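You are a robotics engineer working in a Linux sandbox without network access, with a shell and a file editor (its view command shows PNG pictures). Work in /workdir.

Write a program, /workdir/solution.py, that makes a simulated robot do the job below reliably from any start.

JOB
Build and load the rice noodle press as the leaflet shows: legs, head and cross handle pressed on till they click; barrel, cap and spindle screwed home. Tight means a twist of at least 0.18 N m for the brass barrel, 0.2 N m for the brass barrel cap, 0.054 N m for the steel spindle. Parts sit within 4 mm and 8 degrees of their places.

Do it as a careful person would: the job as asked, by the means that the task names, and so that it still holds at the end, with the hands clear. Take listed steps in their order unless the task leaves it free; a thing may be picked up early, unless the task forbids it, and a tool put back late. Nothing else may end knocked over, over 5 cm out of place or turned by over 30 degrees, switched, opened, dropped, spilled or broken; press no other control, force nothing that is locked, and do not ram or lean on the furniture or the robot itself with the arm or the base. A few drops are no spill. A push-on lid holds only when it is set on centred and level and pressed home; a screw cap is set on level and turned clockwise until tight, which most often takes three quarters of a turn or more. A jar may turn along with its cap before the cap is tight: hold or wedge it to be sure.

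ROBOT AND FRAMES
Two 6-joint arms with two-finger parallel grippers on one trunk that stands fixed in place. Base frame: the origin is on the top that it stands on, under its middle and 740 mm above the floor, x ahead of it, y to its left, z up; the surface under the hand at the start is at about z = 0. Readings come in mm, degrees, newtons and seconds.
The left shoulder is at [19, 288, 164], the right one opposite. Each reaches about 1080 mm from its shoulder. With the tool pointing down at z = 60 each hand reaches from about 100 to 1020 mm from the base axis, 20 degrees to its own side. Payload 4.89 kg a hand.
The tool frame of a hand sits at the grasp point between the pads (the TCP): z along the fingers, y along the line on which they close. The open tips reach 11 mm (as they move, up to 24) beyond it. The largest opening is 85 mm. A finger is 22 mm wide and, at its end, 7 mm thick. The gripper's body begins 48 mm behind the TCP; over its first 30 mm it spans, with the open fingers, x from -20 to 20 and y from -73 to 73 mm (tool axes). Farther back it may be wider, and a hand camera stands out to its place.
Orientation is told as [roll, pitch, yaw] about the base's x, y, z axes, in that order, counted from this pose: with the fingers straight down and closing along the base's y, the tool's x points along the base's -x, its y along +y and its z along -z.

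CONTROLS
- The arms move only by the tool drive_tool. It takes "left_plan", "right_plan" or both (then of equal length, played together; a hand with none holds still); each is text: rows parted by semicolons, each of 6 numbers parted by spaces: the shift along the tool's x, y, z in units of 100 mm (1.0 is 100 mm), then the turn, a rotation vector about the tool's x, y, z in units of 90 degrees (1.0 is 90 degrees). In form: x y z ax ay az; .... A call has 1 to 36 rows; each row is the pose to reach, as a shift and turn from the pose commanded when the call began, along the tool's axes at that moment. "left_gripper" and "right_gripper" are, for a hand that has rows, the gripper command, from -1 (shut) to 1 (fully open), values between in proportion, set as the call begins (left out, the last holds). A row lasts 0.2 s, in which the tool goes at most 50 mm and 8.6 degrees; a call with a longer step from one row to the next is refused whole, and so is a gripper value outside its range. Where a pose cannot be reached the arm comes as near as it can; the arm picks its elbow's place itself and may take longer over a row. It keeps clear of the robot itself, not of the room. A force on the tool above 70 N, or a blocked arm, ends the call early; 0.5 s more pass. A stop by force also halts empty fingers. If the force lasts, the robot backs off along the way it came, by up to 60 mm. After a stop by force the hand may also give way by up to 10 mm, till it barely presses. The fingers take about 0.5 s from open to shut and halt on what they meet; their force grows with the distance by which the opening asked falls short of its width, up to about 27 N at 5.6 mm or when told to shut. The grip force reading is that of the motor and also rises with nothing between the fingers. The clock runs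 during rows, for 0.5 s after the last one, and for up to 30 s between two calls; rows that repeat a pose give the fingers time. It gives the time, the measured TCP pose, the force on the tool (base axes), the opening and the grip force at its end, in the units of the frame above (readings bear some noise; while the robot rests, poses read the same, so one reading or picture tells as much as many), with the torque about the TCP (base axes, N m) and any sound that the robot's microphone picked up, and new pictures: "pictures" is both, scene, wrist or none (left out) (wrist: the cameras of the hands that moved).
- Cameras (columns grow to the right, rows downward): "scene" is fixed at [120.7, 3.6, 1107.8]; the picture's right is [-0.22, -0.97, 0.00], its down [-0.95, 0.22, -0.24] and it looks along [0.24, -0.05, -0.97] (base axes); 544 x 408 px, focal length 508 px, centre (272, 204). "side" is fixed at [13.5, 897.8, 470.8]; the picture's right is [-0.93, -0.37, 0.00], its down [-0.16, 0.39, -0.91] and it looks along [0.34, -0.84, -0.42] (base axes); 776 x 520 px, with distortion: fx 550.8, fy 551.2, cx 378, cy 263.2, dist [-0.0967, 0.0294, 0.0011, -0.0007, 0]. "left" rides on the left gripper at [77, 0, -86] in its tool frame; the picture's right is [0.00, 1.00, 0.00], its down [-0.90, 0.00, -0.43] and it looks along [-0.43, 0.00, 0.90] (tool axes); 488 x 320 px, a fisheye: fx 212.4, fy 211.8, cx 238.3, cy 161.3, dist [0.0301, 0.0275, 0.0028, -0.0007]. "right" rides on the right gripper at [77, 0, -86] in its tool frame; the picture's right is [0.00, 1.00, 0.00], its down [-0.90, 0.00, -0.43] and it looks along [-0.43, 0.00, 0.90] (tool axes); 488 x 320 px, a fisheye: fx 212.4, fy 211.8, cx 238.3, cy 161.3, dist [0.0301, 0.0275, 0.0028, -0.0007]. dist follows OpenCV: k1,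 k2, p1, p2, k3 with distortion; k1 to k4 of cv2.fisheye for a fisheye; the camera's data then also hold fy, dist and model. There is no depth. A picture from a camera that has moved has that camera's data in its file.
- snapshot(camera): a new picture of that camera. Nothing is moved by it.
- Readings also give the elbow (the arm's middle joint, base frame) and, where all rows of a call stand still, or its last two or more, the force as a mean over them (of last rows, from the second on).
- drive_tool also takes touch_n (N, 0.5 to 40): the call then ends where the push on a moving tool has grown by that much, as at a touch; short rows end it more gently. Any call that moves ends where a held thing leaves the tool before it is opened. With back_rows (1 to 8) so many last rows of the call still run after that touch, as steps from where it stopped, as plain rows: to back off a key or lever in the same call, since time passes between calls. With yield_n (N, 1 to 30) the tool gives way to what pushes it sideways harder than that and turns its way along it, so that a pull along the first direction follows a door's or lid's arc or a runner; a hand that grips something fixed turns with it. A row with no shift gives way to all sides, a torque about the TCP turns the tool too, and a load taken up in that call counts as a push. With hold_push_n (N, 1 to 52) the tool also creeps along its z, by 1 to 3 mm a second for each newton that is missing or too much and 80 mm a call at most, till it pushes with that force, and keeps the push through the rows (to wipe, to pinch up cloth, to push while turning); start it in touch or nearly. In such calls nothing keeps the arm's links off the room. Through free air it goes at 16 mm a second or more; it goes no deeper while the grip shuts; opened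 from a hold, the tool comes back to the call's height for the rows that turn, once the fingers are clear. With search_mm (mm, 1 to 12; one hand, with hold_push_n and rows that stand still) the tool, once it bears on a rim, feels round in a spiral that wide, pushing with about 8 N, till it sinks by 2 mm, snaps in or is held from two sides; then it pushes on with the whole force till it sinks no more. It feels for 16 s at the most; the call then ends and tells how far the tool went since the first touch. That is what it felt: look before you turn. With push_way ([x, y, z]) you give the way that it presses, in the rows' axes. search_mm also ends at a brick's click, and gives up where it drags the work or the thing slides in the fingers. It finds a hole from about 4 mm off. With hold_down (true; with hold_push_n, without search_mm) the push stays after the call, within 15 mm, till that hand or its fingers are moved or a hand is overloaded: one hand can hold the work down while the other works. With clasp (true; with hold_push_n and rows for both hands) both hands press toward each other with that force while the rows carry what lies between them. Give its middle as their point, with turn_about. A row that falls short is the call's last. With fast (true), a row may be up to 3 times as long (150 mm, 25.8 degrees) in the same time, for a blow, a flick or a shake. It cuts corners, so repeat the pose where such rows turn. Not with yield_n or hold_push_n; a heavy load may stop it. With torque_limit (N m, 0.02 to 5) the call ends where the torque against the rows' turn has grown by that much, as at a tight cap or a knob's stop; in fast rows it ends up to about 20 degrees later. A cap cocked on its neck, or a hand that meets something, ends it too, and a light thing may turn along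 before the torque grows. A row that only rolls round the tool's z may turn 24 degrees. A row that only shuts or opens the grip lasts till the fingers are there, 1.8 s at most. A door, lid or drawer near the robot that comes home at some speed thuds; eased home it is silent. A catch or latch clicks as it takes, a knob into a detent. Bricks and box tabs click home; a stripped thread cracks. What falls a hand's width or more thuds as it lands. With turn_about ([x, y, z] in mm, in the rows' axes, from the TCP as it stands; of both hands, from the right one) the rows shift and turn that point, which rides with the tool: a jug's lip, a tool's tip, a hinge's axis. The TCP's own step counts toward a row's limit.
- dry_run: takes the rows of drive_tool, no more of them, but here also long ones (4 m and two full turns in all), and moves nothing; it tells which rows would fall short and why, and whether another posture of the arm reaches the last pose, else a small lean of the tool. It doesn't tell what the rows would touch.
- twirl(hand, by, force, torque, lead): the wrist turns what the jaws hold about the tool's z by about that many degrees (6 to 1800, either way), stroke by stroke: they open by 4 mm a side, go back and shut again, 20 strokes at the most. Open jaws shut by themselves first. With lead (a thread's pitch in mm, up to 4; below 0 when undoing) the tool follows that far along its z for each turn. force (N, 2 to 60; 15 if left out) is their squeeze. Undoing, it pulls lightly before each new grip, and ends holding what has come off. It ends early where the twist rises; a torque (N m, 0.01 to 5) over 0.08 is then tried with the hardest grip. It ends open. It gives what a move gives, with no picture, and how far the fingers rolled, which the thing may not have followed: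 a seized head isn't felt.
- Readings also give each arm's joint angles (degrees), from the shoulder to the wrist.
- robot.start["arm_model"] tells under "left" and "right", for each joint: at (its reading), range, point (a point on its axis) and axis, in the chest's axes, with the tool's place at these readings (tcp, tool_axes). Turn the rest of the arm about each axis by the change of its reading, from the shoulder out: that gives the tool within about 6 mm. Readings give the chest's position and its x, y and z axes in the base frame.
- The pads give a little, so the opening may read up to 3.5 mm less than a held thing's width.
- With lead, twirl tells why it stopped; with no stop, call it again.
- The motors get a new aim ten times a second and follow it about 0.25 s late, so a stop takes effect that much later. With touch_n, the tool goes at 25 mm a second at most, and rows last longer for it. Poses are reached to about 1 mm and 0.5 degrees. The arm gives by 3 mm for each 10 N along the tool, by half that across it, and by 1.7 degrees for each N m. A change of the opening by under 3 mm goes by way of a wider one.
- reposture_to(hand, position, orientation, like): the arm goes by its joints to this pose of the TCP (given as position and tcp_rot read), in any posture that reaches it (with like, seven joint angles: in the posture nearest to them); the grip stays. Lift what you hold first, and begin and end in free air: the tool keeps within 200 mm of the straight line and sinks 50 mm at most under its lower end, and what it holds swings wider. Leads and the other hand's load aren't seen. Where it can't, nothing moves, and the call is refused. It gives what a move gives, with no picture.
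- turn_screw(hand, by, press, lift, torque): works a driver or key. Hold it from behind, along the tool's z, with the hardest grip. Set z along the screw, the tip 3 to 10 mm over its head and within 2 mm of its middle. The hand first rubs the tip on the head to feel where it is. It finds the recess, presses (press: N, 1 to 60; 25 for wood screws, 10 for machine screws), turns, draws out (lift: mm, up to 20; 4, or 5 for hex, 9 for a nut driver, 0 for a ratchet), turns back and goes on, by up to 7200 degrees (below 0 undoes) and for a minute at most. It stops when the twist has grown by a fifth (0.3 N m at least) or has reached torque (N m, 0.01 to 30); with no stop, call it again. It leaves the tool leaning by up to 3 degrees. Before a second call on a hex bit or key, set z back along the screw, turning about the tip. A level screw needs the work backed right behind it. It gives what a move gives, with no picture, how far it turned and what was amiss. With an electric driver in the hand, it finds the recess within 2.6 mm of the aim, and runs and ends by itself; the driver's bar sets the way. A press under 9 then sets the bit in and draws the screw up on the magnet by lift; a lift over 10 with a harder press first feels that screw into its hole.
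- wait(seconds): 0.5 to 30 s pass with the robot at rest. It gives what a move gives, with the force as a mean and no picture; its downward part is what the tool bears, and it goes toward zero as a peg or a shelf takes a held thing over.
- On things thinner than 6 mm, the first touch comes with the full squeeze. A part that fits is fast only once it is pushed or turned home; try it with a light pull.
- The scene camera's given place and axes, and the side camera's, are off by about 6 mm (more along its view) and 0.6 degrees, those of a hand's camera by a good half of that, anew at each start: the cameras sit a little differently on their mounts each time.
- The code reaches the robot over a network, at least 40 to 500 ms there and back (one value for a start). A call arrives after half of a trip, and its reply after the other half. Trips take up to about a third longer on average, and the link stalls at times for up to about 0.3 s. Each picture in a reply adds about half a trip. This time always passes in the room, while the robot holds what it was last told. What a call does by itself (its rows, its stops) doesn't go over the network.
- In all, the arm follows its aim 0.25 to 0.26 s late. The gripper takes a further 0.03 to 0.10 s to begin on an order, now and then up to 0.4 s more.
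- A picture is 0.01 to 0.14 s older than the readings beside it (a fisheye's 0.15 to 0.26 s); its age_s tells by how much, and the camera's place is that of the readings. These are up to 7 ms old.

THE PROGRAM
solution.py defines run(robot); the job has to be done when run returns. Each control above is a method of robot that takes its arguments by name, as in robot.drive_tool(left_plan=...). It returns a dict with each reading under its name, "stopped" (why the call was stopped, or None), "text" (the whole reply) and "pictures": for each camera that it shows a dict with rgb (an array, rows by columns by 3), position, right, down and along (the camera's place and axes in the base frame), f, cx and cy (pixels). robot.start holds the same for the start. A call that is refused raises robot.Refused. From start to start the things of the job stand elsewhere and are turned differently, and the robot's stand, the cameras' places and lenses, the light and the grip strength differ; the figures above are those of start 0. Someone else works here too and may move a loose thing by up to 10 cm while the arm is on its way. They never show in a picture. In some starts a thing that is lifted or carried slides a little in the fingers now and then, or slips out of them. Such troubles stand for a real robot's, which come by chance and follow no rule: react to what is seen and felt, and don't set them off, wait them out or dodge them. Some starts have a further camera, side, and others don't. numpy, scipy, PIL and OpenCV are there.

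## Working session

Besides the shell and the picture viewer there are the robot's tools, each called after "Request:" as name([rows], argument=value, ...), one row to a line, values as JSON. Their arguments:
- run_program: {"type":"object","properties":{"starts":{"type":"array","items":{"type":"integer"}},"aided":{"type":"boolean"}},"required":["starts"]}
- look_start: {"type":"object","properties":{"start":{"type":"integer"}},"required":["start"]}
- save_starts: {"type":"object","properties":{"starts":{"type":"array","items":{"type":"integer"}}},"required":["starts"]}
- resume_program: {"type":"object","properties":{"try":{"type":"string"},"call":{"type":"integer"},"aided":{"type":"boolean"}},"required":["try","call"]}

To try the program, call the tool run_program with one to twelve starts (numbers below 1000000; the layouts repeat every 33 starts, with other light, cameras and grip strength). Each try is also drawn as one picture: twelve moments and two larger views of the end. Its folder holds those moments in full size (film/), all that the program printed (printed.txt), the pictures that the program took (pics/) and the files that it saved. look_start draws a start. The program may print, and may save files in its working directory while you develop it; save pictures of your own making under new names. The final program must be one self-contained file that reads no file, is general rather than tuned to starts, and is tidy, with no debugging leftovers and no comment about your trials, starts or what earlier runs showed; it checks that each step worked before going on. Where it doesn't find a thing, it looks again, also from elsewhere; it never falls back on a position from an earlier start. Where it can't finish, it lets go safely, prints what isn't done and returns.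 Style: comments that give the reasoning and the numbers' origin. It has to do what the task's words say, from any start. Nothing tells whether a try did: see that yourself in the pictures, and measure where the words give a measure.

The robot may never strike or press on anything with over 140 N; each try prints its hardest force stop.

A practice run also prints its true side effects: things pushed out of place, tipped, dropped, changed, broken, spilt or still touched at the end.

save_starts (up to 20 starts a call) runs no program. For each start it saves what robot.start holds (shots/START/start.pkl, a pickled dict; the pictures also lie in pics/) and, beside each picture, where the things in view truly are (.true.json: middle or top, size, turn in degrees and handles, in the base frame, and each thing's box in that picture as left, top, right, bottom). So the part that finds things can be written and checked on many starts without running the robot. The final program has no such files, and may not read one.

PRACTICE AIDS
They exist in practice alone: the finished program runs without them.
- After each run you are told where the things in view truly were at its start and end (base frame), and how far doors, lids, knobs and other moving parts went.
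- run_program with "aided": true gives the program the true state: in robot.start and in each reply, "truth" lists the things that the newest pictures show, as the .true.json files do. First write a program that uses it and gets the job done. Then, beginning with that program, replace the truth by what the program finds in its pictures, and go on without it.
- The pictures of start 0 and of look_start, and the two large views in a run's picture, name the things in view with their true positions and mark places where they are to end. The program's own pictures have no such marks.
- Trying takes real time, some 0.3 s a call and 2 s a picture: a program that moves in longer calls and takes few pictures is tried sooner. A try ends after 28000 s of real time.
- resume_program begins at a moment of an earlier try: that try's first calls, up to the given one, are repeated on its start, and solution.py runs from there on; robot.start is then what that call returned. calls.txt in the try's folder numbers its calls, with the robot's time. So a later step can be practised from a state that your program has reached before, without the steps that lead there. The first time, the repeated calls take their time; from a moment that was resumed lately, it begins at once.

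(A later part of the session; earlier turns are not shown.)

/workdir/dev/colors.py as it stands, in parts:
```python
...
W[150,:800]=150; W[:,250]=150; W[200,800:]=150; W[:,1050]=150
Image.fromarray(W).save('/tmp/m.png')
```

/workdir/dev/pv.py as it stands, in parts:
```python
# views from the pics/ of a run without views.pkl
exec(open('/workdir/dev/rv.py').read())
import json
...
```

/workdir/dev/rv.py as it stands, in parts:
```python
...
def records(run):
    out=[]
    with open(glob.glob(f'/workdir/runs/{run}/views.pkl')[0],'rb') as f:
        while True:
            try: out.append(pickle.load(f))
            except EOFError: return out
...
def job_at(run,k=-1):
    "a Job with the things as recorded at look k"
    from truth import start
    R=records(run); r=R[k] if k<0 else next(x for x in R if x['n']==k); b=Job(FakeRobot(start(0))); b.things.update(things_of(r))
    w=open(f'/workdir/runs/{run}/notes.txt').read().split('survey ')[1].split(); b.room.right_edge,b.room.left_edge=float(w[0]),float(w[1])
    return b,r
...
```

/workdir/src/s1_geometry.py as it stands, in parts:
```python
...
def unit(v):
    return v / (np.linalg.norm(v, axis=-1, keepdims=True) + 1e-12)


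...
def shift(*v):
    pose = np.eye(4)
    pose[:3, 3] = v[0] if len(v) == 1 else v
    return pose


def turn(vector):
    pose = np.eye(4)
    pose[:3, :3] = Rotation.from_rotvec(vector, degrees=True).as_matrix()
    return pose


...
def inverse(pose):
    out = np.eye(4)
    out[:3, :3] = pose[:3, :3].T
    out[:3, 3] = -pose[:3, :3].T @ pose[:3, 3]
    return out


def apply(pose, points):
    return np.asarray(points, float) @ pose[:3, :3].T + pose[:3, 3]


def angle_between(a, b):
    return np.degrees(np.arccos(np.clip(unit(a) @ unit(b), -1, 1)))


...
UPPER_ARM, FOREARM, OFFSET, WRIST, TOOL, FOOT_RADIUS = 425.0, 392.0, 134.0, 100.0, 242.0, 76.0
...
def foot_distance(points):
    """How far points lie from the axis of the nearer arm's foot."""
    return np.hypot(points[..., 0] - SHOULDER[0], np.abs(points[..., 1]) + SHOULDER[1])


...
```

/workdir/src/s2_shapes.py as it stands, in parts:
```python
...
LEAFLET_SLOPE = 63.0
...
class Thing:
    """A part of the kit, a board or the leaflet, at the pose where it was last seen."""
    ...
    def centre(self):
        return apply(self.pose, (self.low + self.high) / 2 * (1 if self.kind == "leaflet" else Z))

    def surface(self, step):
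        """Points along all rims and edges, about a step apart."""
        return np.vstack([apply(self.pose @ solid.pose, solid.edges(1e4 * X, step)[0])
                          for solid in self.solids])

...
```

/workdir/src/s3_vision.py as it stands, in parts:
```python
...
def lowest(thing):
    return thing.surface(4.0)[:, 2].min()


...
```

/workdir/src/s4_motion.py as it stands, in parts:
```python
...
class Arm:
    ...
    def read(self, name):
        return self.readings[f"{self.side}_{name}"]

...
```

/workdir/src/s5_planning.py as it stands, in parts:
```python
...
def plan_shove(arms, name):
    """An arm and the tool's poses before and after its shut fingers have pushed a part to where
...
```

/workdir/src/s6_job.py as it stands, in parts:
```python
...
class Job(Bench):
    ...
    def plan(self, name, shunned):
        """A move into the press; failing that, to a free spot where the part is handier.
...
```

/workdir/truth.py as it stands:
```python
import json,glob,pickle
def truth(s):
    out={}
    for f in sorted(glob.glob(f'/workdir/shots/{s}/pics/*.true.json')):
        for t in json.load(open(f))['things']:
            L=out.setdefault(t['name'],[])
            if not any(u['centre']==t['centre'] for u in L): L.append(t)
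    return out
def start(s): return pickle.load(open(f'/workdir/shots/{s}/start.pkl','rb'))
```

View /workdir/runs/039_start163/film.png

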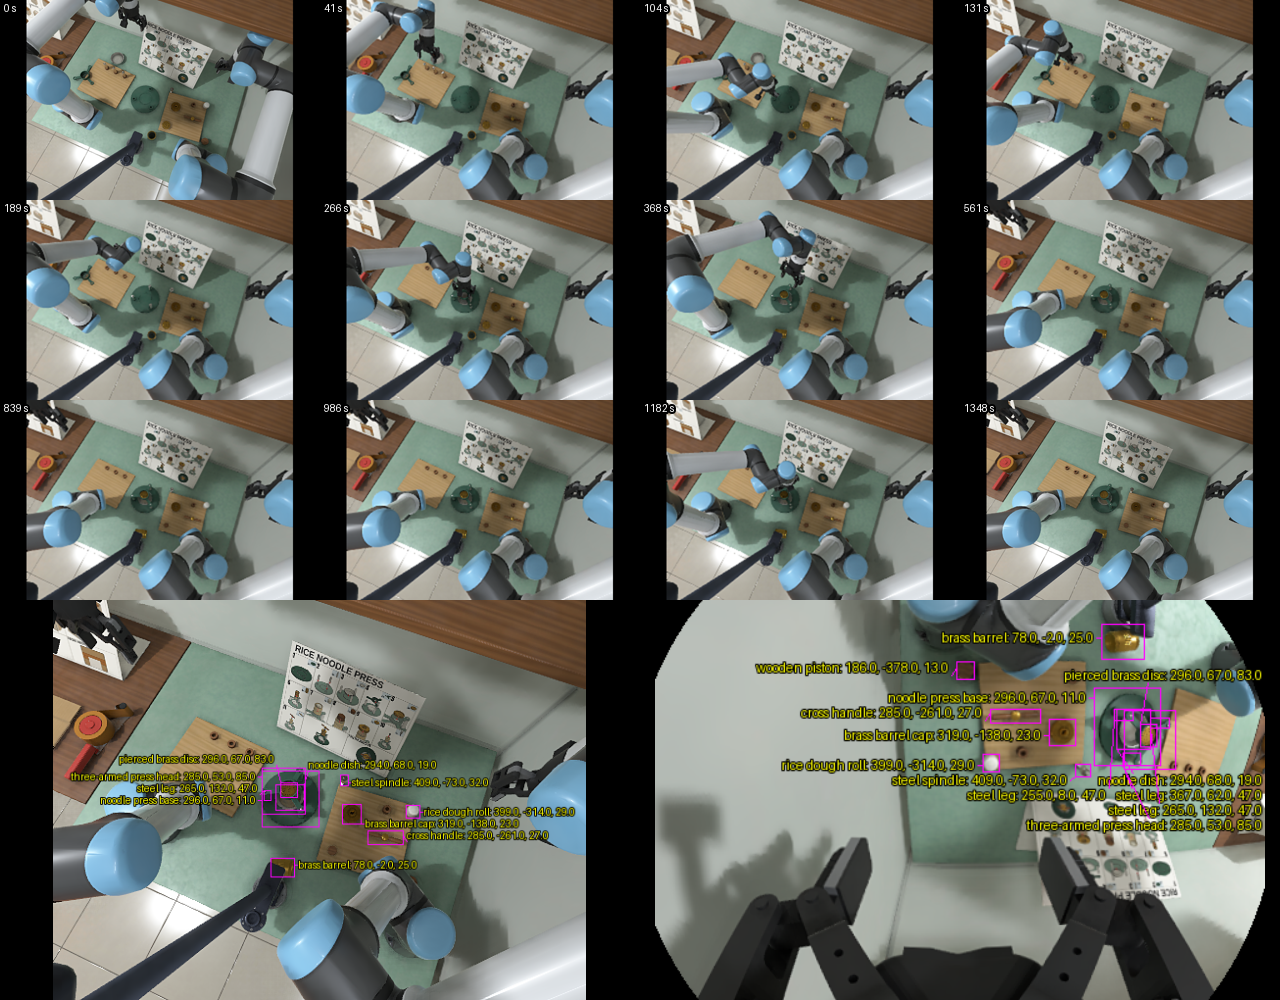

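```bash
cd /workdir && cat src/s5_planning.py; cat dev/rv.py | head -60
```

```text
# ---------------------------------------------------------------------------------- planning

# width: between the pads. holds: heights on the part for the grip's middle, each with how far the
# tips reach past it. seat: the foot's height in the finished press; rim: where it first could
# touch its mate. symmetry: the turns that leave it in its place (15 stands for any).
Part = namedtuple("Part", "width holds seat rim mate symmetry")
BAR_HOLDS, BAR_WIDTH = ((30, 4), (-30, 4)), 13.2  # along the handle's bar, should it lie on its side
PARTS = {
    "leg": Part(17.0, ((50, 14), (42, 6), (42, 3)), 11.0, 21.0, "base", 15),
    "dish": Part(0.0, ((14, 5), (15.5, 4)), 10.0, 13.0, "base", 15),
    "head": Part(60.4, ((17, 6),), 73.0, 80.0, "base", 120),
    "disc": Part(50.0, ((4, 2.7),), 80.0, 96.0, "head", 15),
    "barrel": Part(50.3, ((54, 10), (42, 8), (34, 4), (26, 8)), 86.0, 96.0, "head", 15),
    "dough": Part(36.4, ((26, 5), (21, 4), (17, 3)), 86.0, 154.0, "barrel", 15),
    "piston": Part(40.4, ((20, 6), (17, 4), (13, 3)), 120.0, 154.0, "barrel", 15),
    "cap": Part(59.8, ((8, 5), (9.5, 3.5), (11.3, 2.5)), 145.5, 154.0, "barrel", 15),
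    "spindle": Part(22.8, ((47, 6), (47, 3.5)), 147.0, 167.5, "cap", 15),
    "handle": Part(22.0, ((9, 6), *BAR_HOLDS), 201.0, 211.0, "spindle", 60),
}
# pitch in mm; turns from where it begins to where it is home; tight: the job's figure in N m;
# squeeze: by how many mm the fingers are told to shut past the part. At 4.8 N for each mm they
# slip at about twice the job's figure, which spares the thread.
Thread = namedtuple("Thread", "pitch turns tight squeeze")
THREADS = {"barrel": Thread(2.0, 3, 0.18, 4.5), "cap": Thread(2.0, 3, 0.2, 8.0),
           "spindle": Thread(5.0, 4, 0.054, 3.7)}
REVERSIBLE = ("disc", "dough", "piston")  # alike at both ends
CLICKERS = ("leg", "head", "handle")
SUNK = ("disc", "dough", "piston")  # their seats lie deeper in the press than the fingers can go
DISH_WALL = 34.0  # its slope from the upright; it is too wide for the hand and is pinched there
GAPE, HOVER, SHOVE, FIRST_STROKE = 16.0, 70.0, 45.0, 72.0

Grasp = namedtuple("Grasp", "hold azimuth tilt flip")
Plan = namedtuple("Plan", "arm grasp place cost")


def grasp_pose(kind, grasp):
    """The tool's pose in the part's frame: closing square to the axis, tilted about that line."""
    height, bite = grasp.hold
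    frame = turn(grasp.azimuth * Z) @ shift(0, 0, height)
    if grasp.hold in BAR_HOLDS:
        frame = shift(0, 0, 9) @ turn(90 * Y) @ frame
    if kind == "dish":
        frame = frame @ shift(0, 33.5 + height * np.tan(np.radians(DISH_WALL)), 0) @ turn(-DISH_WALL * X)
    return frame @ turn(grasp.tilt * Y) @ DOWN @ turn(grasp.flip * Z) \
        @ shift(0, 0, bite - tip_reach(PARTS[kind].width))


def let_go_height(kind, tool):
    """How high the part's foot is when it is let go in the press; tool is in the part's frame."""
    part = PARTS[kind]
    if kind in SUNK:
        hand = hand_spheres(part.width)
        hand = hand[hand[:, 0] > -40]  # the box may hang lower than the rim, far outside it
        return part.rim + 1 - (apply(tool, hand[:, :3])[:, 2] - hand[:, 3]).min()
    return part.seat + (THREADS[kind].pitch * THREADS[kind].turns if kind in THREADS else 0)


def ways_cost(arm, ways, opening, skip=(), margin=2.0):
    """A cost for each list of tool poses: infinite if one is out of reach or touches something,
    and growing as the hand comes near things, the room or the joints' ends."""
    costs, solved = np.full(len(ways), np.inf), {}
    for k, way in enumerate(ways):
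        rows = list(itertools.takewhile(lambda row: row is not None,
                                        (solve_arm(arm.side, pose) for pose in way)))
        if len(rows) == len(way) and np.abs(np.diff(rows, axis=0)).max(initial=0) < 60:
            solved[k] = rows
    if solved:
        rows = np.array(list(solved.values()))
        slack, things, _ = (value.reshape(rows.shape[:2]).min(1) for value in arm.clearance(
            rows.reshape(-1, 6), opening, skip, planning=True))
        ends = np.minimum(rows - JOINT_LOW, JOINT_HIGH - rows).min((1, 2))
        cost = 4 * np.maximum(0, margin + 5 - things) + np.maximum(0, 12 - slack) \
            + 2 * np.maximum(0, 8 - ends) + 0.02 * np.abs(rows[:, 0, 5])
        costs[list(solved)] = np.where((slack > 1) & (things > margin), cost, np.inf)
    return costs


def pick_costs(arm, name, tools):
    """Coming down open round the part, shutting, and lifting it."""
    width = PARTS[arm.room.things[name].kind].width
    costs = ways_cost(arm, [[tool @ shift(0, 0, -back) for back in (0, 15, 35, HOVER)]
                            for tool in tools], width + GAPE)
    if name == "head":  # the fingers must not meet a spoke as they shut
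        costs[np.isinf(ways_cost(arm, [[tool] for tool in tools], width + 6))] = np.inf
    free = np.flatnonzero(np.isfinite(costs))
    lifts = [[shift(0, 0, up) @ tools[k] for up in (0, 40, 90)] for k in free]
    costs[free] = np.maximum(costs[free], ways_cost(arm, lifts, width, (name,), 1.5))
    return costs


def place_costs(arm, name, places, tool, in_press):
    """Coming down on the places with the part, opening and backing off."""
    kind, ways = arm.room.things[name].kind, []
    for place in places:
        down = shift(0, 0, let_go_height(kind, tool) - PARTS[kind].seat if in_press else 0) @ place
        above = 50 + (PARTS[kind].rim - down[2, 3] if in_press else 0)
        ways.append([shift(0, 0, max(above, 45)) @ down @ tool, down @ tool])
        if in_press and kind == "spindle":  # only its thread holds it up, so it is started at once
            ways[-1] += [down @ turn(-share * FIRST_STROKE * Z) @ tool for share in (0.5, 1)]
        ways[-1].append(ways[-1][-1] @ shift(0, 0, -45))
    return ways_cost(arm, ways, PARTS[kind].width + 10, (name,), -1 if kind in SUNK else 0.5)


def plan_move(arms, name, places, in_press, shunned=()):
    """The cheapest arm and grasp that take the part from where it is to one of the places."""
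    thing = arms[0].room.things[name]
    kind, part, best, known = thing.kind, PARTS[thing.kind], Plan(None, None, None, np.inf), {}
    options = []
    for arm, hold, tilt, flip in itertools.product(
            arms, part.holds, range(-135, 136, 15), (0, 180) if kind == "dish" else (0,)):
        reach = np.linalg.norm(thing.centre - SHOULDER * MIRROR[arm.side])
        cost = 60 + abs(abs(tilt) - 90) if hold in BAR_HOLDS else abs(tilt) + 8 * part.holds.index(hold)
        cost += max(0, reach - 450) / 15
        options.append((cost + 40 * shunned.count((arm.side, tilt)), arm, hold, tilt, flip))
    for cost, arm, hold, tilt, flip in sorted(options, key=lambda option: option[0]):
        if cost >= best.cost:
            break
        grasps = [Grasp(hold, azimuth, tilt, flip)
                  for azimuth in range(0, 360, 180 if kind == "handle" and hold not in BAR_HOLDS else 15)]
        if in_press and (abs(tilt) > 90 or kind in SUNK and part.rim + (4 if kind == "disc" else -4)
                         < let_go_height(kind, grasp_pose(kind, grasps[0]))):
            continue
        tools = [thing.pose @ grasp_pose(kind, grasp) for grasp in grasps]
        picks = cost + pick_costs(arm, name, tools)
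        picks += [0.2 * angle_between(tool[:3, 2], -Z) for tool in tools]
        for k in np.argsort(picks):
            if picks[k] >= best.cost:
                break
            tool = grasp_pose(kind, grasps[k])
            keys = [(arm.side, hold, *np.rint(4 * (place @ tool)[:3].ravel())) for place in places]
            new = [j for j, key in enumerate(keys) if key not in known]
            known.update(zip([keys[j] for j in new],
                             place_costs(arm, name, [places[j] for j in new], tool, in_press)))
            totals = [picks[k] + known[key] + 0.02 * turn_between(tools[k], place @ tool)
                      for key, place in zip(keys, places)]
            if min(totals) < best.cost:
                best = Plan(arm, grasps[k], places[np.argmin(totals)], min(totals))
    return best


def handy_spot(thing):
    """The nearest point of the line along which both hands can lean any way."""
    return np.array([360, np.clip(thing.centre[1], -220, 220), 0])


def free_spots(room, name):
    """Level places on the table or a board with room for the part and the hand, handiest first."""
    thing = room.things[name]
    spots = np.array(list(itertools.product(range(240, 500, 20), range(-400, 401, 20), (0.0, 12.0))))
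    ring = np.vstack([0 * Z, heading(np.arange(0, 360, 30))])
    size = np.hypot(*thing.high[:2]) * 0.8 if tilt_of(thing.pose) < 45 else thing.radius
    under = (spots[:, None] + (size + 8) * ring).reshape(-1, 1, 3)
    level = np.abs(room.thing_distance(under + 6 * Z, np.zeros(1), (name,)) - 6) < 1
    around = spots[:, None] + np.vstack([(size + 32) * ring, size / 2 * ring])
    roomy = (room.thing_distance(around + 22 * Z, np.zeros(1), (name,)) > 9) \
        & (room.fixed_distance(around + 22 * Z).min(1) > 30)
    spots = spots[level.reshape(len(spots), -1).all(1) & roomy]
    return spots[np.argsort(np.linalg.norm(spots - handy_spot(thing), axis=1))]


def handier_places(room, name):
    """Lists of poses for a part on free spots, the best first: upright; for one that lay on its
    top, leaning so that it falls on its foot or its side as it is let go; and as it is now."""
    thing = room.things[name]
    postures = [([np.eye(4)], 0), ([thing.pose], 0)]  # each with the room left for a finger under it
    if tilt_of(thing.pose) > 120:
        postures[1:1] = [([turn(55 * Y) @ turn(spin * Z) for spin in range(0, 360, 60)], 0),
                         ([turn(100 * X), turn(-100 * X)], 50)]
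    for (poses, lift), spot in itertools.product(postures, free_spots(room, name)[:12:4]):
        parts = [Thing(thing.kind, pose) for pose in poses]
        rests = [shift(-part.centre * (X + Y) + (lift - lowest(part)) * Z) @ part.pose for part in parts]
        yield [shift(spot) @ turn(yaw * Z) @ rest for rest in rests
               for yaw in range(0, 360, 15 if len(poses) == 1 else 30)]


def pointing_poses(point, lean):
    """Tool poses that have the shut finger tips at a point and lean by so much, any way."""
    return [shift(point) @ turn(lean * heading(way)) @ turn(yaw * Z) @ DOWN @ shift(0, 0, -tip_reach(0))
            for way in range(0, 360, 30 if lean else 360) for yaw in range(0, 360, 30)]


def plan_shove(arms, name):
    """An arm and the tool's poses before and after its shut fingers have pushed a part to where
    there is more room round it."""
    room = arms[0].room
    thing, aims = room.things[name], []
    rims, floor = thing.surface(4.0), lowest(thing)
    ring = (thing.radius + 10) * heading(np.arange(0, 360, 30))
    rings = np.vstack([0.7 * ring, ring, 1.3 * ring])
    for way in heading(np.arange(0, 360, 20)):
        track = rims + np.arange(15, SHOVE + 1, 15)[:, None, None] * way + 4 * Z
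        centre = thing.centre * (X + Y) + SHOVE * way
        if room.thing_distance(track, np.zeros(1), (name,)).min() > 1 \
                and room.fixed_distance(track[-1]).min() > 10 \
                and foot_distance(centre) > min(foot_distance(thing.centre), 250):
            around = centre + (floor + 6) * Z + rings
            roomy = (room.thing_distance(around[:, None], np.zeros(1), (name,)) > 5).mean()
            aims.append((np.linalg.norm(centre - handy_spot(thing)) - 500 * roomy, way))
    for _, way in sorted(aims, key=lambda aim: aim[0]):
        behind = thing.centre * (X + Y) + way * (((rims - thing.centre) @ way).min() - 15)
        for lean, up, arm in itertools.product((0, 20, 40), (4, 9, 14), arms):
            starts = pointing_poses(behind + (floor + up) * Z, lean)
            ends = [shift((SHOVE + 8) * way) @ start for start in starts]
            costs = ways_cost(arm, [[start, start @ shift(0, 0, -HOVER)] for start in starts], 0) \
                + ways_cost(arm, [[start, end, end @ shift(0, 0, -50)]
                                  for start, end in zip(starts, ends)], 0, (name,), 1.5)
            if np.isfinite(costs).any() and floor + up < rims[:, 2].max() - 1:
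                return arm, starts[costs.argmin()], ends[costs.argmin()]
    raise Trouble(f"the {name} can't be got at where it is")
# load the looks of a run (views.pkl) for offline replays
import sys,glob,pickle,time,os
exec(open('/workdir/dev/ds.py').read().replace("s[123]*","s[123456]*"))
def records(run):
    out=[]
    with open(glob.glob(f'/workdir/runs/{run}/views.pkl')[0],'rb') as f:
        while True:
            try: out.append(pickle.load(f))
            except EOFError: return out
def view_of(r,cam=None):
    if cam is None: cam=Camera(); cam.error=r['error']; cam.table=r['table']
    v=View(r['pic'],cam,np.zeros((1,4))+[0,0,5000,1]); v.robot_depth=r['depth'].astype(np.float32); v.n=r['n']; v.rec=r; return v
def things_of(r): return {n:Thing(k,p) for n,(k,p) in r['things'].items()}
class FakeRobot:
    def __init__(s,st): s.start=st
def bench_for(run,count=None):
    from truth import start
    R=records(run); b=Job(FakeRobot(start(0))); cams={a.side:a.camera for a in b.arms}
    R0=[r for r in R if not r['things']]
    views=[view_of(r,cams[r['side']]) for r in R0]; b.sweep=lambda *a:views
    b.truth=[t for r in R0 for t in r['truth'] if t['name'] in NAME]
    return b,views,R
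def err(th,truth):
    c=[t for t in truth if NAME.get(t['name'])==th.kind]
    if not c: return np.full(3,np.nan)
    cen=lambda t:np.array(t['centre'])-(18*heading(t['yaw']+90) if th.kind=='head' else 0)
    return min((th.centre-cen(t) for t in c),key=np.linalg.norm)
sys.path.insert(0,'/workdir')
def job_at(run,k=-1):
    "a Job with the things as recorded at look k"
    from truth import start
    R=records(run); r=R[k] if k<0 else next(x for x in R if x['n']==k); b=Job(FakeRobot(start(0))); b.things.update(things_of(r))
    w=open(f'/workdir/runs/{run}/notes.txt').read().split('survey ')[1].split(); b.room.right_edge,b.room.left_edge=float(w[0]),float(w[1])
    return b,r
np.set_printoptions(precision=1,suppress=True,linewidth=170)
```

```bash
cd /workdir && ls runs/039_start163/pics | grep png | sed -n '38,56p' | tr '\n' ' '; grep -n "snaps" runs/039_start163/log.txt | sed -n '36,56p' | cut -c1-80; sed -n '/^def hand_spheres/,/^def /p' src/s1_geometry.py
```

```text
156_left.png 158_left.png 168_left.png 178_left.png 194_left.png 204_left.png 212_left.png 215_left.png 225_left.png 227_left.png 229_left.png 232_left.png 236_right.png 238_right.png 241_right.png 243_right.png 245_right.png 247_right.png 249_right.png 206:#141 t=None r1.8 snaps camera=left 
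219:#150 t=None r2.0 snaps camera=left 
239:#164 t=None r1.9 snaps camera=left 
254:#173 t=None r1.5 snaps camera=left 
265:#180 t=None r1.6 snaps camera=left 
271:#183 t=None r1.3 snaps camera=left 
287:#192 t=None r1.3 snaps camera=left 
290:#194 t=None r1.1 snaps camera=left 
292:#196 t=None r1.4 snaps camera=left 
294:#198 t=None r1.7 snaps camera=left 
298:#202 t=None r1.3 snaps camera=right 
302:#204 t=None r1.2 snaps camera=right 
304:#206 t=None r1.6 snaps camera=right 
307:#208 t=None r1.4 snaps camera=right 
309:#210 t=None r1.3 snaps camera=right 
311:#212 t=None r2.3 snaps camera=right 
313:#214 t=None r1.6 snaps camera=right 
315:#216 t=None r1.7 snaps camera=right 
320:#218 t=None r2.8 snaps camera=right 
322:#220 t=None r2.3 snaps camera=right 
324:#222 t=None r1.7 snaps camera=right 
def hand_spheres(opening):
    """The gripper, its camera and the box opposite as spheres (x, y, z, radius) in the tool frame."""
    tip, half = tip_reach(opening), opening / 2
    spheres = [(0, 0, -100, 40), (80, 0, -100, 21), (55, 0, -115, 12)]
    for sign in (-1, 1):
        spheres += [(x, sign * (half + 3.5), tip - back, 3.5)
                    for x in (-7.5, 0, 7.5) for back in (3.5, 10, 17, 24, 31)]
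        spheres += [(x, sign * (half + 8), tip - 40, 9) for x in (-5, 5)]
        spheres += [(x, sign * (half + 12), tip - 54, 14) for x in (-5, 5)]
        spheres += [(0, sign * (0.6 * half + 28), tip - 72, 20), (0, sign * 22, -72, 24),
                    (0, sign * (0.2 * half + 45), -58 - 0.4 * half, 20), (8, sign * 12, -65, 14),
                    (-46, sign * 16, -101, 20)]
    return np.array(spheres, float)


def link_spheres(links):
```

```bash
cd /workdir && cat > /tmp/a.py <<'EOF'
exec(open('/workdir/dev/rv.py').read())
import cv2
R=records('039_start163')
ims=[]
for r in R:
    if r['n'] in (204,206,208,210,212,214,216,232,224):
        im=cv2.cvtColor(np.array(r['pic']['rgb']),cv2.COLOR_RGB2BGR); cv2.putText(im,str(r['n']),(5,20),0,.6,(0,0,255),2); ims.append(im)
print(len(ims))
while len(ims)%3: ims.append(0*ims[0])
cv2.imwrite('/tmp/m.png',np.vstack([np.hstack(ims[i:i+3]) for i in range(0,len(ims),3)]))
EOF
python3 /tmp/a.py
```

```text
8
```

View /tmp/m.png

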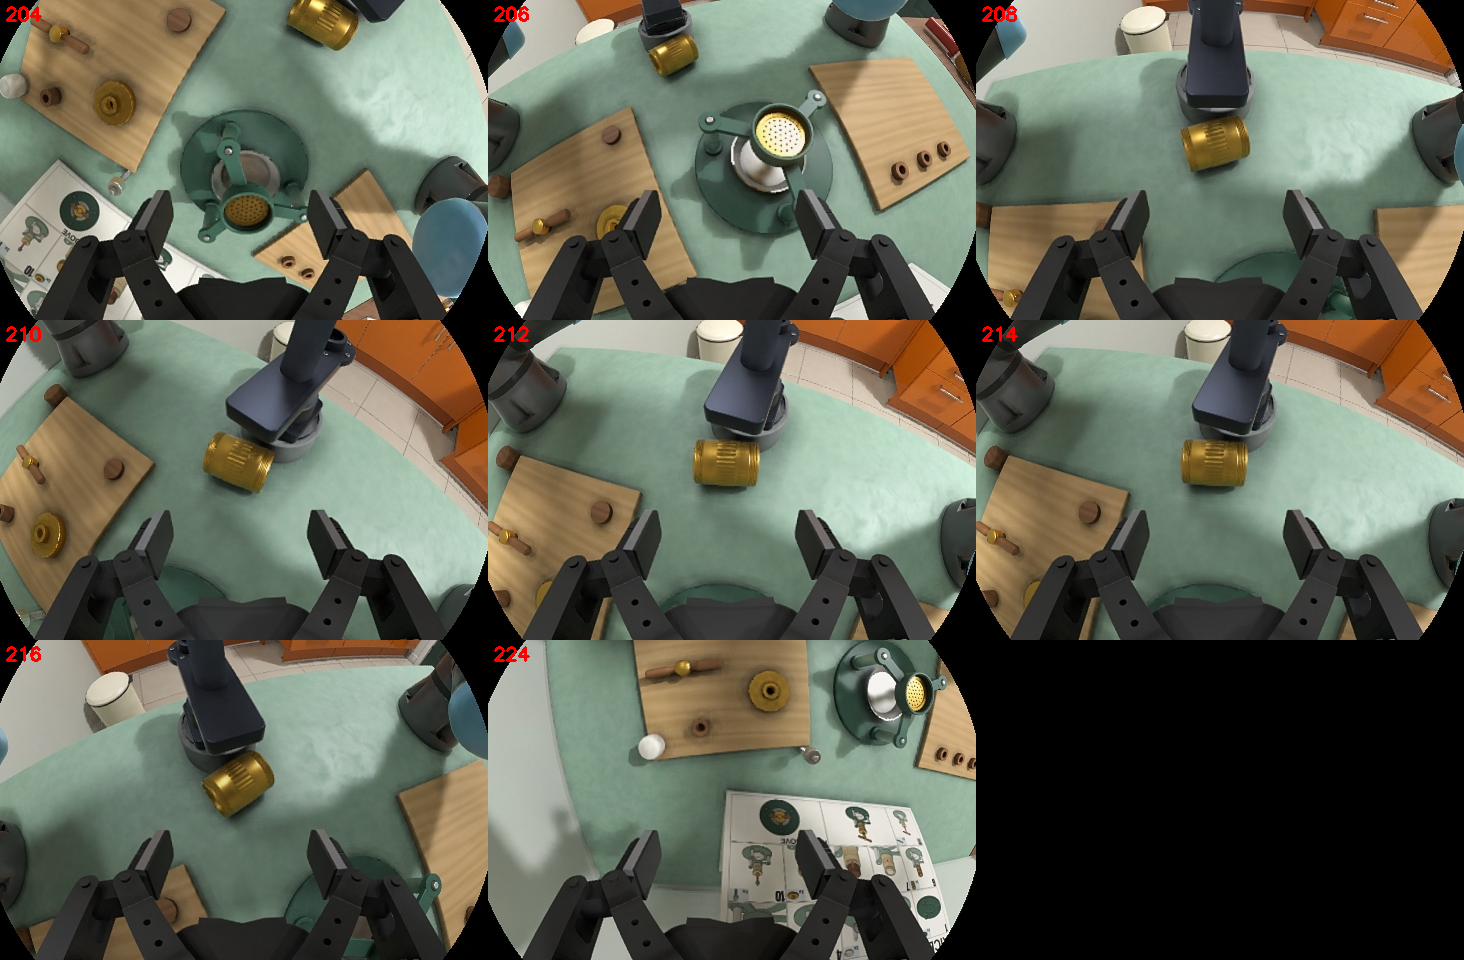

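```bash
cd /workdir && ls dev; nproc; sed -n '/^def resting_poses/,/^def /p' src/s*.py; grep -n -B1 -A6 "^def foot_distance\|^def lowest" src/s*.py; grep -n "FOOT_RADIUS =\|LEAFLET_SLOPE =" src/*.py; sed -n 1,30p dev/layouts.py
```

```text
base0.py
build.sh
cam.py
colors.py
crops.py
dims.py
ds.py
ep.py
final_038.py
kin.py
layouts.py
lint.py
main_click.py
main_click2.py
main_click3.py
main_data.py
main_dev.py
main_drop.py
main_dry.py
main_mech1.py
main_mech2.py
main_mech3.py
main_reset.py
mont.py
odd.sh
plan_test.py
pre.py
presscheck.py
presses.py
pv.py
rv.py
seq.py
snd.py
sub.py
survey_test.py
2
def resting_poses(kind, fallen=False):
    """The ways a thing can rest on the bench; one that has fallen may lie any way up."""
    if kind in FIXTURES:
        return [turn(yaw * Z) for yaw in ((0,) if kind == "base" else range(-24, 25, 4))]
    yaws = {"head": range(0, 120, 8), "handle": range(0, 180, 12)}.get(kind, (0,))
    turns = [turn(yaw * Z) for yaw in yaws]
    if fallen and kind in ("dish", "head", "cap", "handle", "spindle"):
        turns += [upright @ turn(180 * X) for upright in turns]
    if kind in ROLLERS or kind == "handle" and fallen:
        # The spindle lies on its knob and its tip, 9 degrees off the level.
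        turns += [turn(yaw * Z) @ turn((81 if kind == "spindle" else 90) * X)
                  for yaw in range(0, 360 if kind in ("spindle", "handle") else 180, 15)]
    return [shift(0, 0, level - lowest(Thing(kind, pose))) @ pose for pose in turns
            for level in (levels_of(kind) if tilt_of(pose) < 1 else (0, 12))]


def nearest_views(thing, views, count):
src/s1_geometry.py-127-
src/s1_geometry.py:128:def foot_distance(points):
src/s1_geometry.py-129-    """How far points lie from the axis of the nearer arm's foot."""
src/s1_geometry.py-130-    return np.hypot(points[..., 0] - SHOULDER[0], np.abs(points[..., 1]) + SHOULDER[1])
src/s1_geometry.py-131-
src/s1_geometry.py-132-
src/s1_geometry.py-133-def chain(side, joints):
src/s1_geometry.py-134-    """Tool poses and link capsules (start, end, radius) for rows of six joint angles."""
--
src/s3_vision.py-320-
src/s3_vision.py:321:def lowest(thing):
src/s3_vision.py-322-    return thing.surface(4.0)[:, 2].min()
src/s3_vision.py-323-
src/s3_vision.py-324-
src/s3_vision.py-325-def resting_poses(kind, fallen=False):
src/s3_vision.py-326-    """The ways a thing can rest on the bench; one that has fallen may lie any way up."""
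src/s3_vision.py-327-    if kind in FIXTURES:
src/s1_geometry.py:120:UPPER_ARM, FOREARM, OFFSET, WRIST, TOOL, FOOT_RADIUS = 425.0, 392.0, 134.0, 100.0, 242.0, 76.0
src/s2_shapes.py:110:LEAFLET_SLOPE = 63.0
import sys,glob,time
sys.path.insert(0,'/workdir')
exec(open('/workdir/dev/ds.py').read().replace("s[123]*","s[12345]*"))
from truth import truth,start
def world(s):
    room=Room(); rd=dict(start(s)); rd['clicked']=0
    arms=[Arm(None,x,room,rd) for x in SIDES]; arms[0].other,arms[1].other=arms[1],arms[0]
    n=0; TT=truth(s)
    for L in truth(s).values():
        for t in L:
            if t['name'] not in NAME: continue
            th=true_thing(t); k=th.kind
            if t['tilt']>60: th.pose=shift(t['centre'])@turn((t['yaw']+90)*Z)@turn(t['tilt']*Y)@shift(0,0,-th.high[2]/2)
            elif t['tilt']>0:
                b=true_thing(TT.get('press frame board' if k in('head','dish') else 'press barrel board',TT['noodle press base'])[0]); c=th.pose[:3,3].copy(); l=apply(inverse(b.pose),c); j=np.argmax(abs(l[:2])-b.high[:2]); o=b.pose[:3,j]*np.sign(l[j])
                th.pose=shift(c[0],c[1],0)@turn(np.cross(Z,o)*t['tilt'])@turn(yaw_of(th.pose)*Z)@shift(0,0,-th.high[2]/2); th.pose=shift(0,0,-lowest(th))@th.pose
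            if k=='leg': n+=1; k=f'leg {n}'
            room.things[k]=th
    room.right_edge=min(-560,room.things['base'].pose[1,3]-600); room.left_edge=room.right_edge+1205
    return room,arms
if __name__=='__main__':
  for s in range(int(sys.argv[1]),int(sys.argv[2])):
    room,arms=world(s); out=[]; t0=time.time()
    for name in ['leg 1','leg 2','leg 3','dish','head','disc','barrel','dough','piston','cap','spindle','handle']:
        if name not in room.things: out.append(name+' absent'); continue
        th=room.things[name]; p=PARTS[th.kind]; P=room.things['base'].pose@(SOCKETS[int(name[-1])-1] if th.kind=='leg' else turn(90*Z*(name=='handle')))@shift(0,0,p.seat)
        pl=plan_move(arms,name,[P@turn(a*Z) for a in range(0,360,p.symmetry)],True)
        if pl.arm is None:
            sp=free_spots(room,name)[0]; p2=plan_move(arms,name,[shift(sp)@turn(a*Z) for a in range(0,360,15)],False); out.append(f'stage{sp} {p2.arm and p2.arm.side} {p2.grasp}')
        if pl.arm is None: out.append(f'{name}:NONE@{th.centre.round()}t{tilt_of(th.pose):.0f}')
```

```bash
cd /workdir && cat > dev/corner.py <<'EOF'
# can a part that rests against something fixed be got at?
exec(open('/workdir/dev/rv.py').read())
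b,r=job_at('039_start163',216)
leaf=b.things['leaflet'].pose
def real(p):
    x,y,z=p.T
    l=apply(inverse(leaf),p); s=np.radians(LEAFLET_SLOPE)
    easel=np.maximum(l[:,2]*np.cos(s)-l[:,0]*np.sin(s),np.abs(l[:,1])-210)
    return np.min([np.hypot(x,y)-50,foot_distance(p)-FOOT_RADIUS,easel,y-b.room.right_edge+25,745-x])
cases={'mast0':((200,0,0),(-1,0,0)),'mast40':((150,125,0),(-.77,-.64,0)),'mast75':((36,135,0),(-.26,-.97,0)),'footR':((130,-170,0),(-.68,-.73,0)),'footL':((150,288,0),(-1,0,0)),'leaf':((470,-40,0),leaf[:3,0]),'leafend':((490,170,0),leaf[:3,0]),'wall':((300,-450,0),(0,-1,0)),'back':((600,-400,0),(1,0,0))}
kinds=sys.argv[1].split(','); which=sys.argv[2].split(',') if len(sys.argv)>2 else cases
for kind in kinds:
  flat=kind.endswith('_'); kind=kind.strip('_'); name='leg 1' if kind=='leg' else kind; keep=b.things[name]
  for c in which:
    p0,way=map(np.array,cases[c]); t0=time.time()
    yaw=np.degrees(np.arctan2(way[1],way[0]))
    P=turn((yaw+90)*Z) if flat else turn(yaw*Z)@turn((81 if kind=='spindle' else 90)*X)
    th=Thing(kind,P); th.pose=shift(p0-th.centre*(X+Y)-lowest(th)*Z)@P
    while real(th.surface(4.0))>1: th.pose=shift(way)@th.pose
    b.things[name]=th; out=[f'{kind}{"_"*flat} {c} {th.centre[:2].round()}']
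    for k in range(5):
        pl,inp=b.plan(name,())
        if pl: out.append(f'PLAN {inp} {pl.grasp.tilt}'); break
        try: arm,s,e=plan_shove(b.arms,name)[:3]
        except Trouble: out.append('STUCK'); break
        d=(e-s)[:3,3]; d-=8*unit(d); th.pose=shift(d)@th.pose; out.append(f'shove{d[:2].round()} lean {angle_between(s[:3,2],-Z):.0f} gap {real(th.surface(4.0)):.0f}')
    print(*out,f'{time.time()-t0:.0f}s',flush=True)
  b.things[name]=keep
EOF
(timeout 250 python3 dev/corner.py barrel,leg > /tmp/c1.txt 2>&1 &) ; timeout 250 python3 dev/corner.py dough,cap_ ; sleep 5; cat /tmp/c1.txt
```

```text
dough mast0 [66.  0.] STUCK 39s
dough mast40 [51. 42.] STUCK 56s
dough mast75 [17. 63.] STUCK 52s
dough footR [-196. -520.] STUCK 22s
barrel mast0 [63.  0.] STUCK 40s
barrel mast40 [48. 41.] STUCK 47s
barrel mast75 [16. 60.] STUCK 38s
barrel footR [-180. -503.] STUCK 16s
```

```bash
cd /workdir && sed -n '/^class Thing/,$p' src/s2_shapes.py | head -90; sed -n 112,200p src/s1_geometry.py
```

```text
class Thing:
    """A part of the kit, a board or the leaflet, at the pose where it was last seen."""

    def __init__(self, kind, pose):
        self.kind, self.pose, self.solids = kind, pose, SHAPES[kind]
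        corners = np.vstack([apply(s.pose, list(itertools.product(*zip(s.low, s.high))))
                             for s in self.solids])
        self.low, self.high = corners.min(0), corners.max(0)
        self.radius = np.linalg.norm(self.high - self.low) / 2
        self.score = self.weight = 0.0  # how well the pictures bear the pose out
        self.play = FLAT
        self.views = []  # those that show it where it is now
        self.inspected = False

    @property
    def centre(self):
        return apply(self.pose, (self.low + self.high) / 2 * (1 if self.kind == "leaflet" else Z))

    def surface(self, step):
        """Points along all rims and edges, about a step apart."""
        return np.vstack([apply(self.pose @ solid.pose, solid.edges(1e4 * X, step)[0])
                          for solid in self.solids])

    def distance(self, points, exact_within=30.0):
        """Signed distance from the surface; farther out, that from the bounding box."""
        local = apply(inverse(self.pose), points)
        distance = box_distance(local, self.low, self.high)
        near = distance < exact_within
        if near.any():
            distance[near] = np.min([s.distance(apply(s.back, local[near])) for s in self.solids], 0)
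        return distance

    def first_hit(self, eye, rays):
        first = np.full(len(rays), np.inf)
        for solid in self.solids:
            back = solid.back @ inverse(self.pose)
            start, turned = apply(back, eye), rays @ back[:3, :3].T
            middle = (solid.low + solid.high) / 2 - start
            near = np.linalg.norm(np.cross(unit(turned), middle), axis=1) \
                < np.linalg.norm(solid.high - solid.low) / 2
            if near.any():
                first[near] = np.minimum(first[near], solid.first_hit(start, turned[near]))
        return first

    def outline(self, eye, step):
        """The edges seen from the eye: points, outward directions square to the line of sight,
        tangents, whether each borders on the background, and the colour class inside."""
        rows, bevels, colours = [], [], []
        for solid in self.solids:
            pose = self.pose @ solid.pose
            edges = solid.edges(apply(inverse(pose), eye), step) @ pose[:3, :3].T
            edges[0] += pose[:3, 3]
            rows.append(edges)
            bevels += [solid.bevel] * edges.shape[1]
            colours += [CLASSES.index(solid.colour)] * edges.shape[1]
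        points, tangents, first, second = np.concatenate(rows, 1)
        sight = unit(eye - points)
        facing = np.array([dot(first, sight), dot(second, sight)])
        between = unit(first + second)
        out = np.cross(sight, tangents)
        across = np.linalg.norm(out, axis=1) > 0.2
        out = unit(out) * np.where(dot(out, between) < 0, -1, 1)[:, None]
        convex = dot(np.cross(first, second), tangents) > -1e-6
        contour = convex & (facing.min(0) < 1e-3)
        # An edge is rounded off; what shows of it is its silhouette, or the middle of the bend.
        rounded = np.where(contour[:, None], out, between) \
            - (first + second) / (1 + dot(first, second))[:, None]
        probes = points + 0.4 * between + 0.6 * sight
        points = points + (np.array(bevels) * convex)[:, None] * rounded
        keep = across & (facing.max(0) > -1e-3) & (contour | (dot(first, second) < 0.9))
        keep[keep] = self.first_hit(eye, probes[keep] - eye) > 1
        border = contour[keep] & np.isinf(self.first_hit(eye, (probes + 2 * out)[keep] - eye))
        return points[keep], out[keep], tangents[keep], border, np.array(colours)[keep]


def end_over_end(thing):
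    return thing.pose @ shift(0, 0, thing.high[2]) @ turn(180 * X)
def tool_pose(position, roll=0.0, pitch=0.0, yaw=0.0):
    return shift(position) @ turn(yaw * Z) @ turn(pitch * Y) @ turn(roll * X) @ DOWN


# ---------------------------------------------------------------------------------- the arms

# The right arm's chain as start["arm_model"] gives it; the left arm is its mirror image.
SHOULDER = np.array([60.0, -420.0, 164.0])
UPPER_ARM, FOREARM, OFFSET, WRIST, TOOL, FOOT_RADIUS = 425.0, 392.0, 134.0, 100.0, 242.0, 76.0
MIRROR = {"right": np.ones(3), "left": np.array([1.0, -1.0, 1.0])}
# Joint ranges less a few degrees. The elbow stops at 156, as dry_run refuses 159, and at 12 and
# the second wrist joint at 25 and 155 to stay off the poses where the arm could flip.
JOINT_LOW = np.array([-165.0, -90.0, 12.0, -60.0, 25.0, -170.0])
JOINT_HIGH = np.array([165.0, 108.0, 156.0, 267.0, 155.0, 170.0])


def foot_distance(points):
    """How far points lie from the axis of the nearer arm's foot."""
    return np.hypot(points[..., 0] - SHOULDER[0], np.abs(points[..., 1]) + SHOULDER[1])


def chain(side, joints):
    """Tool poses and link capsules (start, end, radius) for rows of six joint angles."""
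    swing, lift, bend, pitch, yaw, roll = np.radians(np.atleast_2d(joints)).T[:, :, None]
    ahead = np.cos(swing) * X + np.sin(swing) * Y
    aside = np.cos(swing) * Y - np.sin(swing) * X

    def leaning(angle):
        return np.sin(angle) * ahead + np.cos(angle) * Z

    shoulder = SHOULDER + 0 * ahead
    elbow = shoulder + UPPER_ARM * leaning(lift)
    wrist = elbow + FOREARM * leaning(lift + bend)
    link = leaning(lift + bend - pitch + np.pi / 2)
    centre = wrist + OFFSET * aside + WRIST * link
    z = aside * np.cos(yaw) - leaning(lift + bend - pitch) * np.sin(yaw)
    x = -link * np.cos(roll) - np.cross(z, link) * np.sin(roll)
    flip = MIRROR[side]
    tool = np.zeros((len(z), 4, 4))
    tool[:, :3, 0], tool[:, :3, 2], tool[:, :3, 3] = x * flip, z * flip, (centre + TOOL * z) * flip
    tool[:, :3, 1], tool[:, 3, 3] = np.cross(tool[:, :3, 2], tool[:, :3, 0]), 1
    links = [  # the housings and tubes of this kind of arm, from the foot to the flange
        (shoulder - 150 * Z, shoulder - 140 * Z, FOOT_RADIUS),
        (shoulder - 100 * Z, shoulder + 20 * Z, 60),
        (shoulder + 38 * aside, shoulder + 158 * aside, 60),
        (shoulder + 138 * aside, elbow + 138 * aside, 52),
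        (elbow + 5 * aside, elbow + 147 * aside, 60), (elbow + 7 * aside, wrist + 7 * aside, 40),
        (wrist - 13 * aside, wrist + OFFSET * aside, 42),
        (wrist + OFFSET * aside - 10 * link, centre + 10 * link, 42),
        (centre - 20 * z, centre + 130 * z, 42)]
    return tool, [(a * flip, b * flip, radius) for a, b, radius in links]


def solve_arm(side, pose):
    """Joint angles for a tool pose in the posture that the arms start in, or None."""
    x, z, tcp = (pose[:3, k] * MIRROR[side] for k in (0, 2, 3))
    centre = tcp - TOOL * z - SHOULDER
    reach = np.hypot(centre[0], centre[1])
    if reach < OFFSET + 10:
        return None
    swing = np.degrees(np.arctan2(centre[1], centre[0]) - np.arcsin(OFFSET / reach))
    ahead, aside = heading(swing), heading(swing + 90)
    lean = np.arctan2(-z @ ahead, -z[2])
    link = ahead * np.cos(lean) - Z * np.sin(lean)
    out, up = (centre - WRIST * link) @ ahead, (centre - WRIST * link)[2]
    cosine = (out ** 2 + up ** 2 - UPPER_ARM ** 2 - FOREARM ** 2) / (2 * UPPER_ARM * FOREARM)
    if abs(cosine) > 1:
        return None
    bend = np.arccos(cosine)
    lift = np.arctan2(out, up) - np.arctan2(FOREARM * np.sin(bend), UPPER_ARM + FOREARM * cosine)
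    roll = np.arctan2(x @ np.cross(link, z), -x @ link)
    joints = np.r_[swing, np.degrees([lift, bend, lift + bend - lean, np.arccos(z @ aside), roll])]
    return joints if np.all((joints >= JOINT_LOW) & (joints <= JOINT_HIGH)) else None


FULL_OPEN = 85.0


def tip_reach(opening):
    """How far the finger tips lie beyond the TCP: 11 mm open, 24 mm shut, on 57 mm links."""
    return np.sqrt(57.0 ** 2 - (opening / 2 - 5) ** 2) - 32.5


def hand_spheres(opening):
    """The gripper, its camera and the box opposite as spheres (x, y, z, radius) in the tool frame."""
    tip, half = tip_reach(opening), opening / 2
    spheres = [(0, 0, -100, 40), (80, 0, -100, 21), (55, 0, -115, 12)]
    for sign in (-1, 1):
        spheres += [(x, sign * (half + 3.5), tip - back, 3.5)
```

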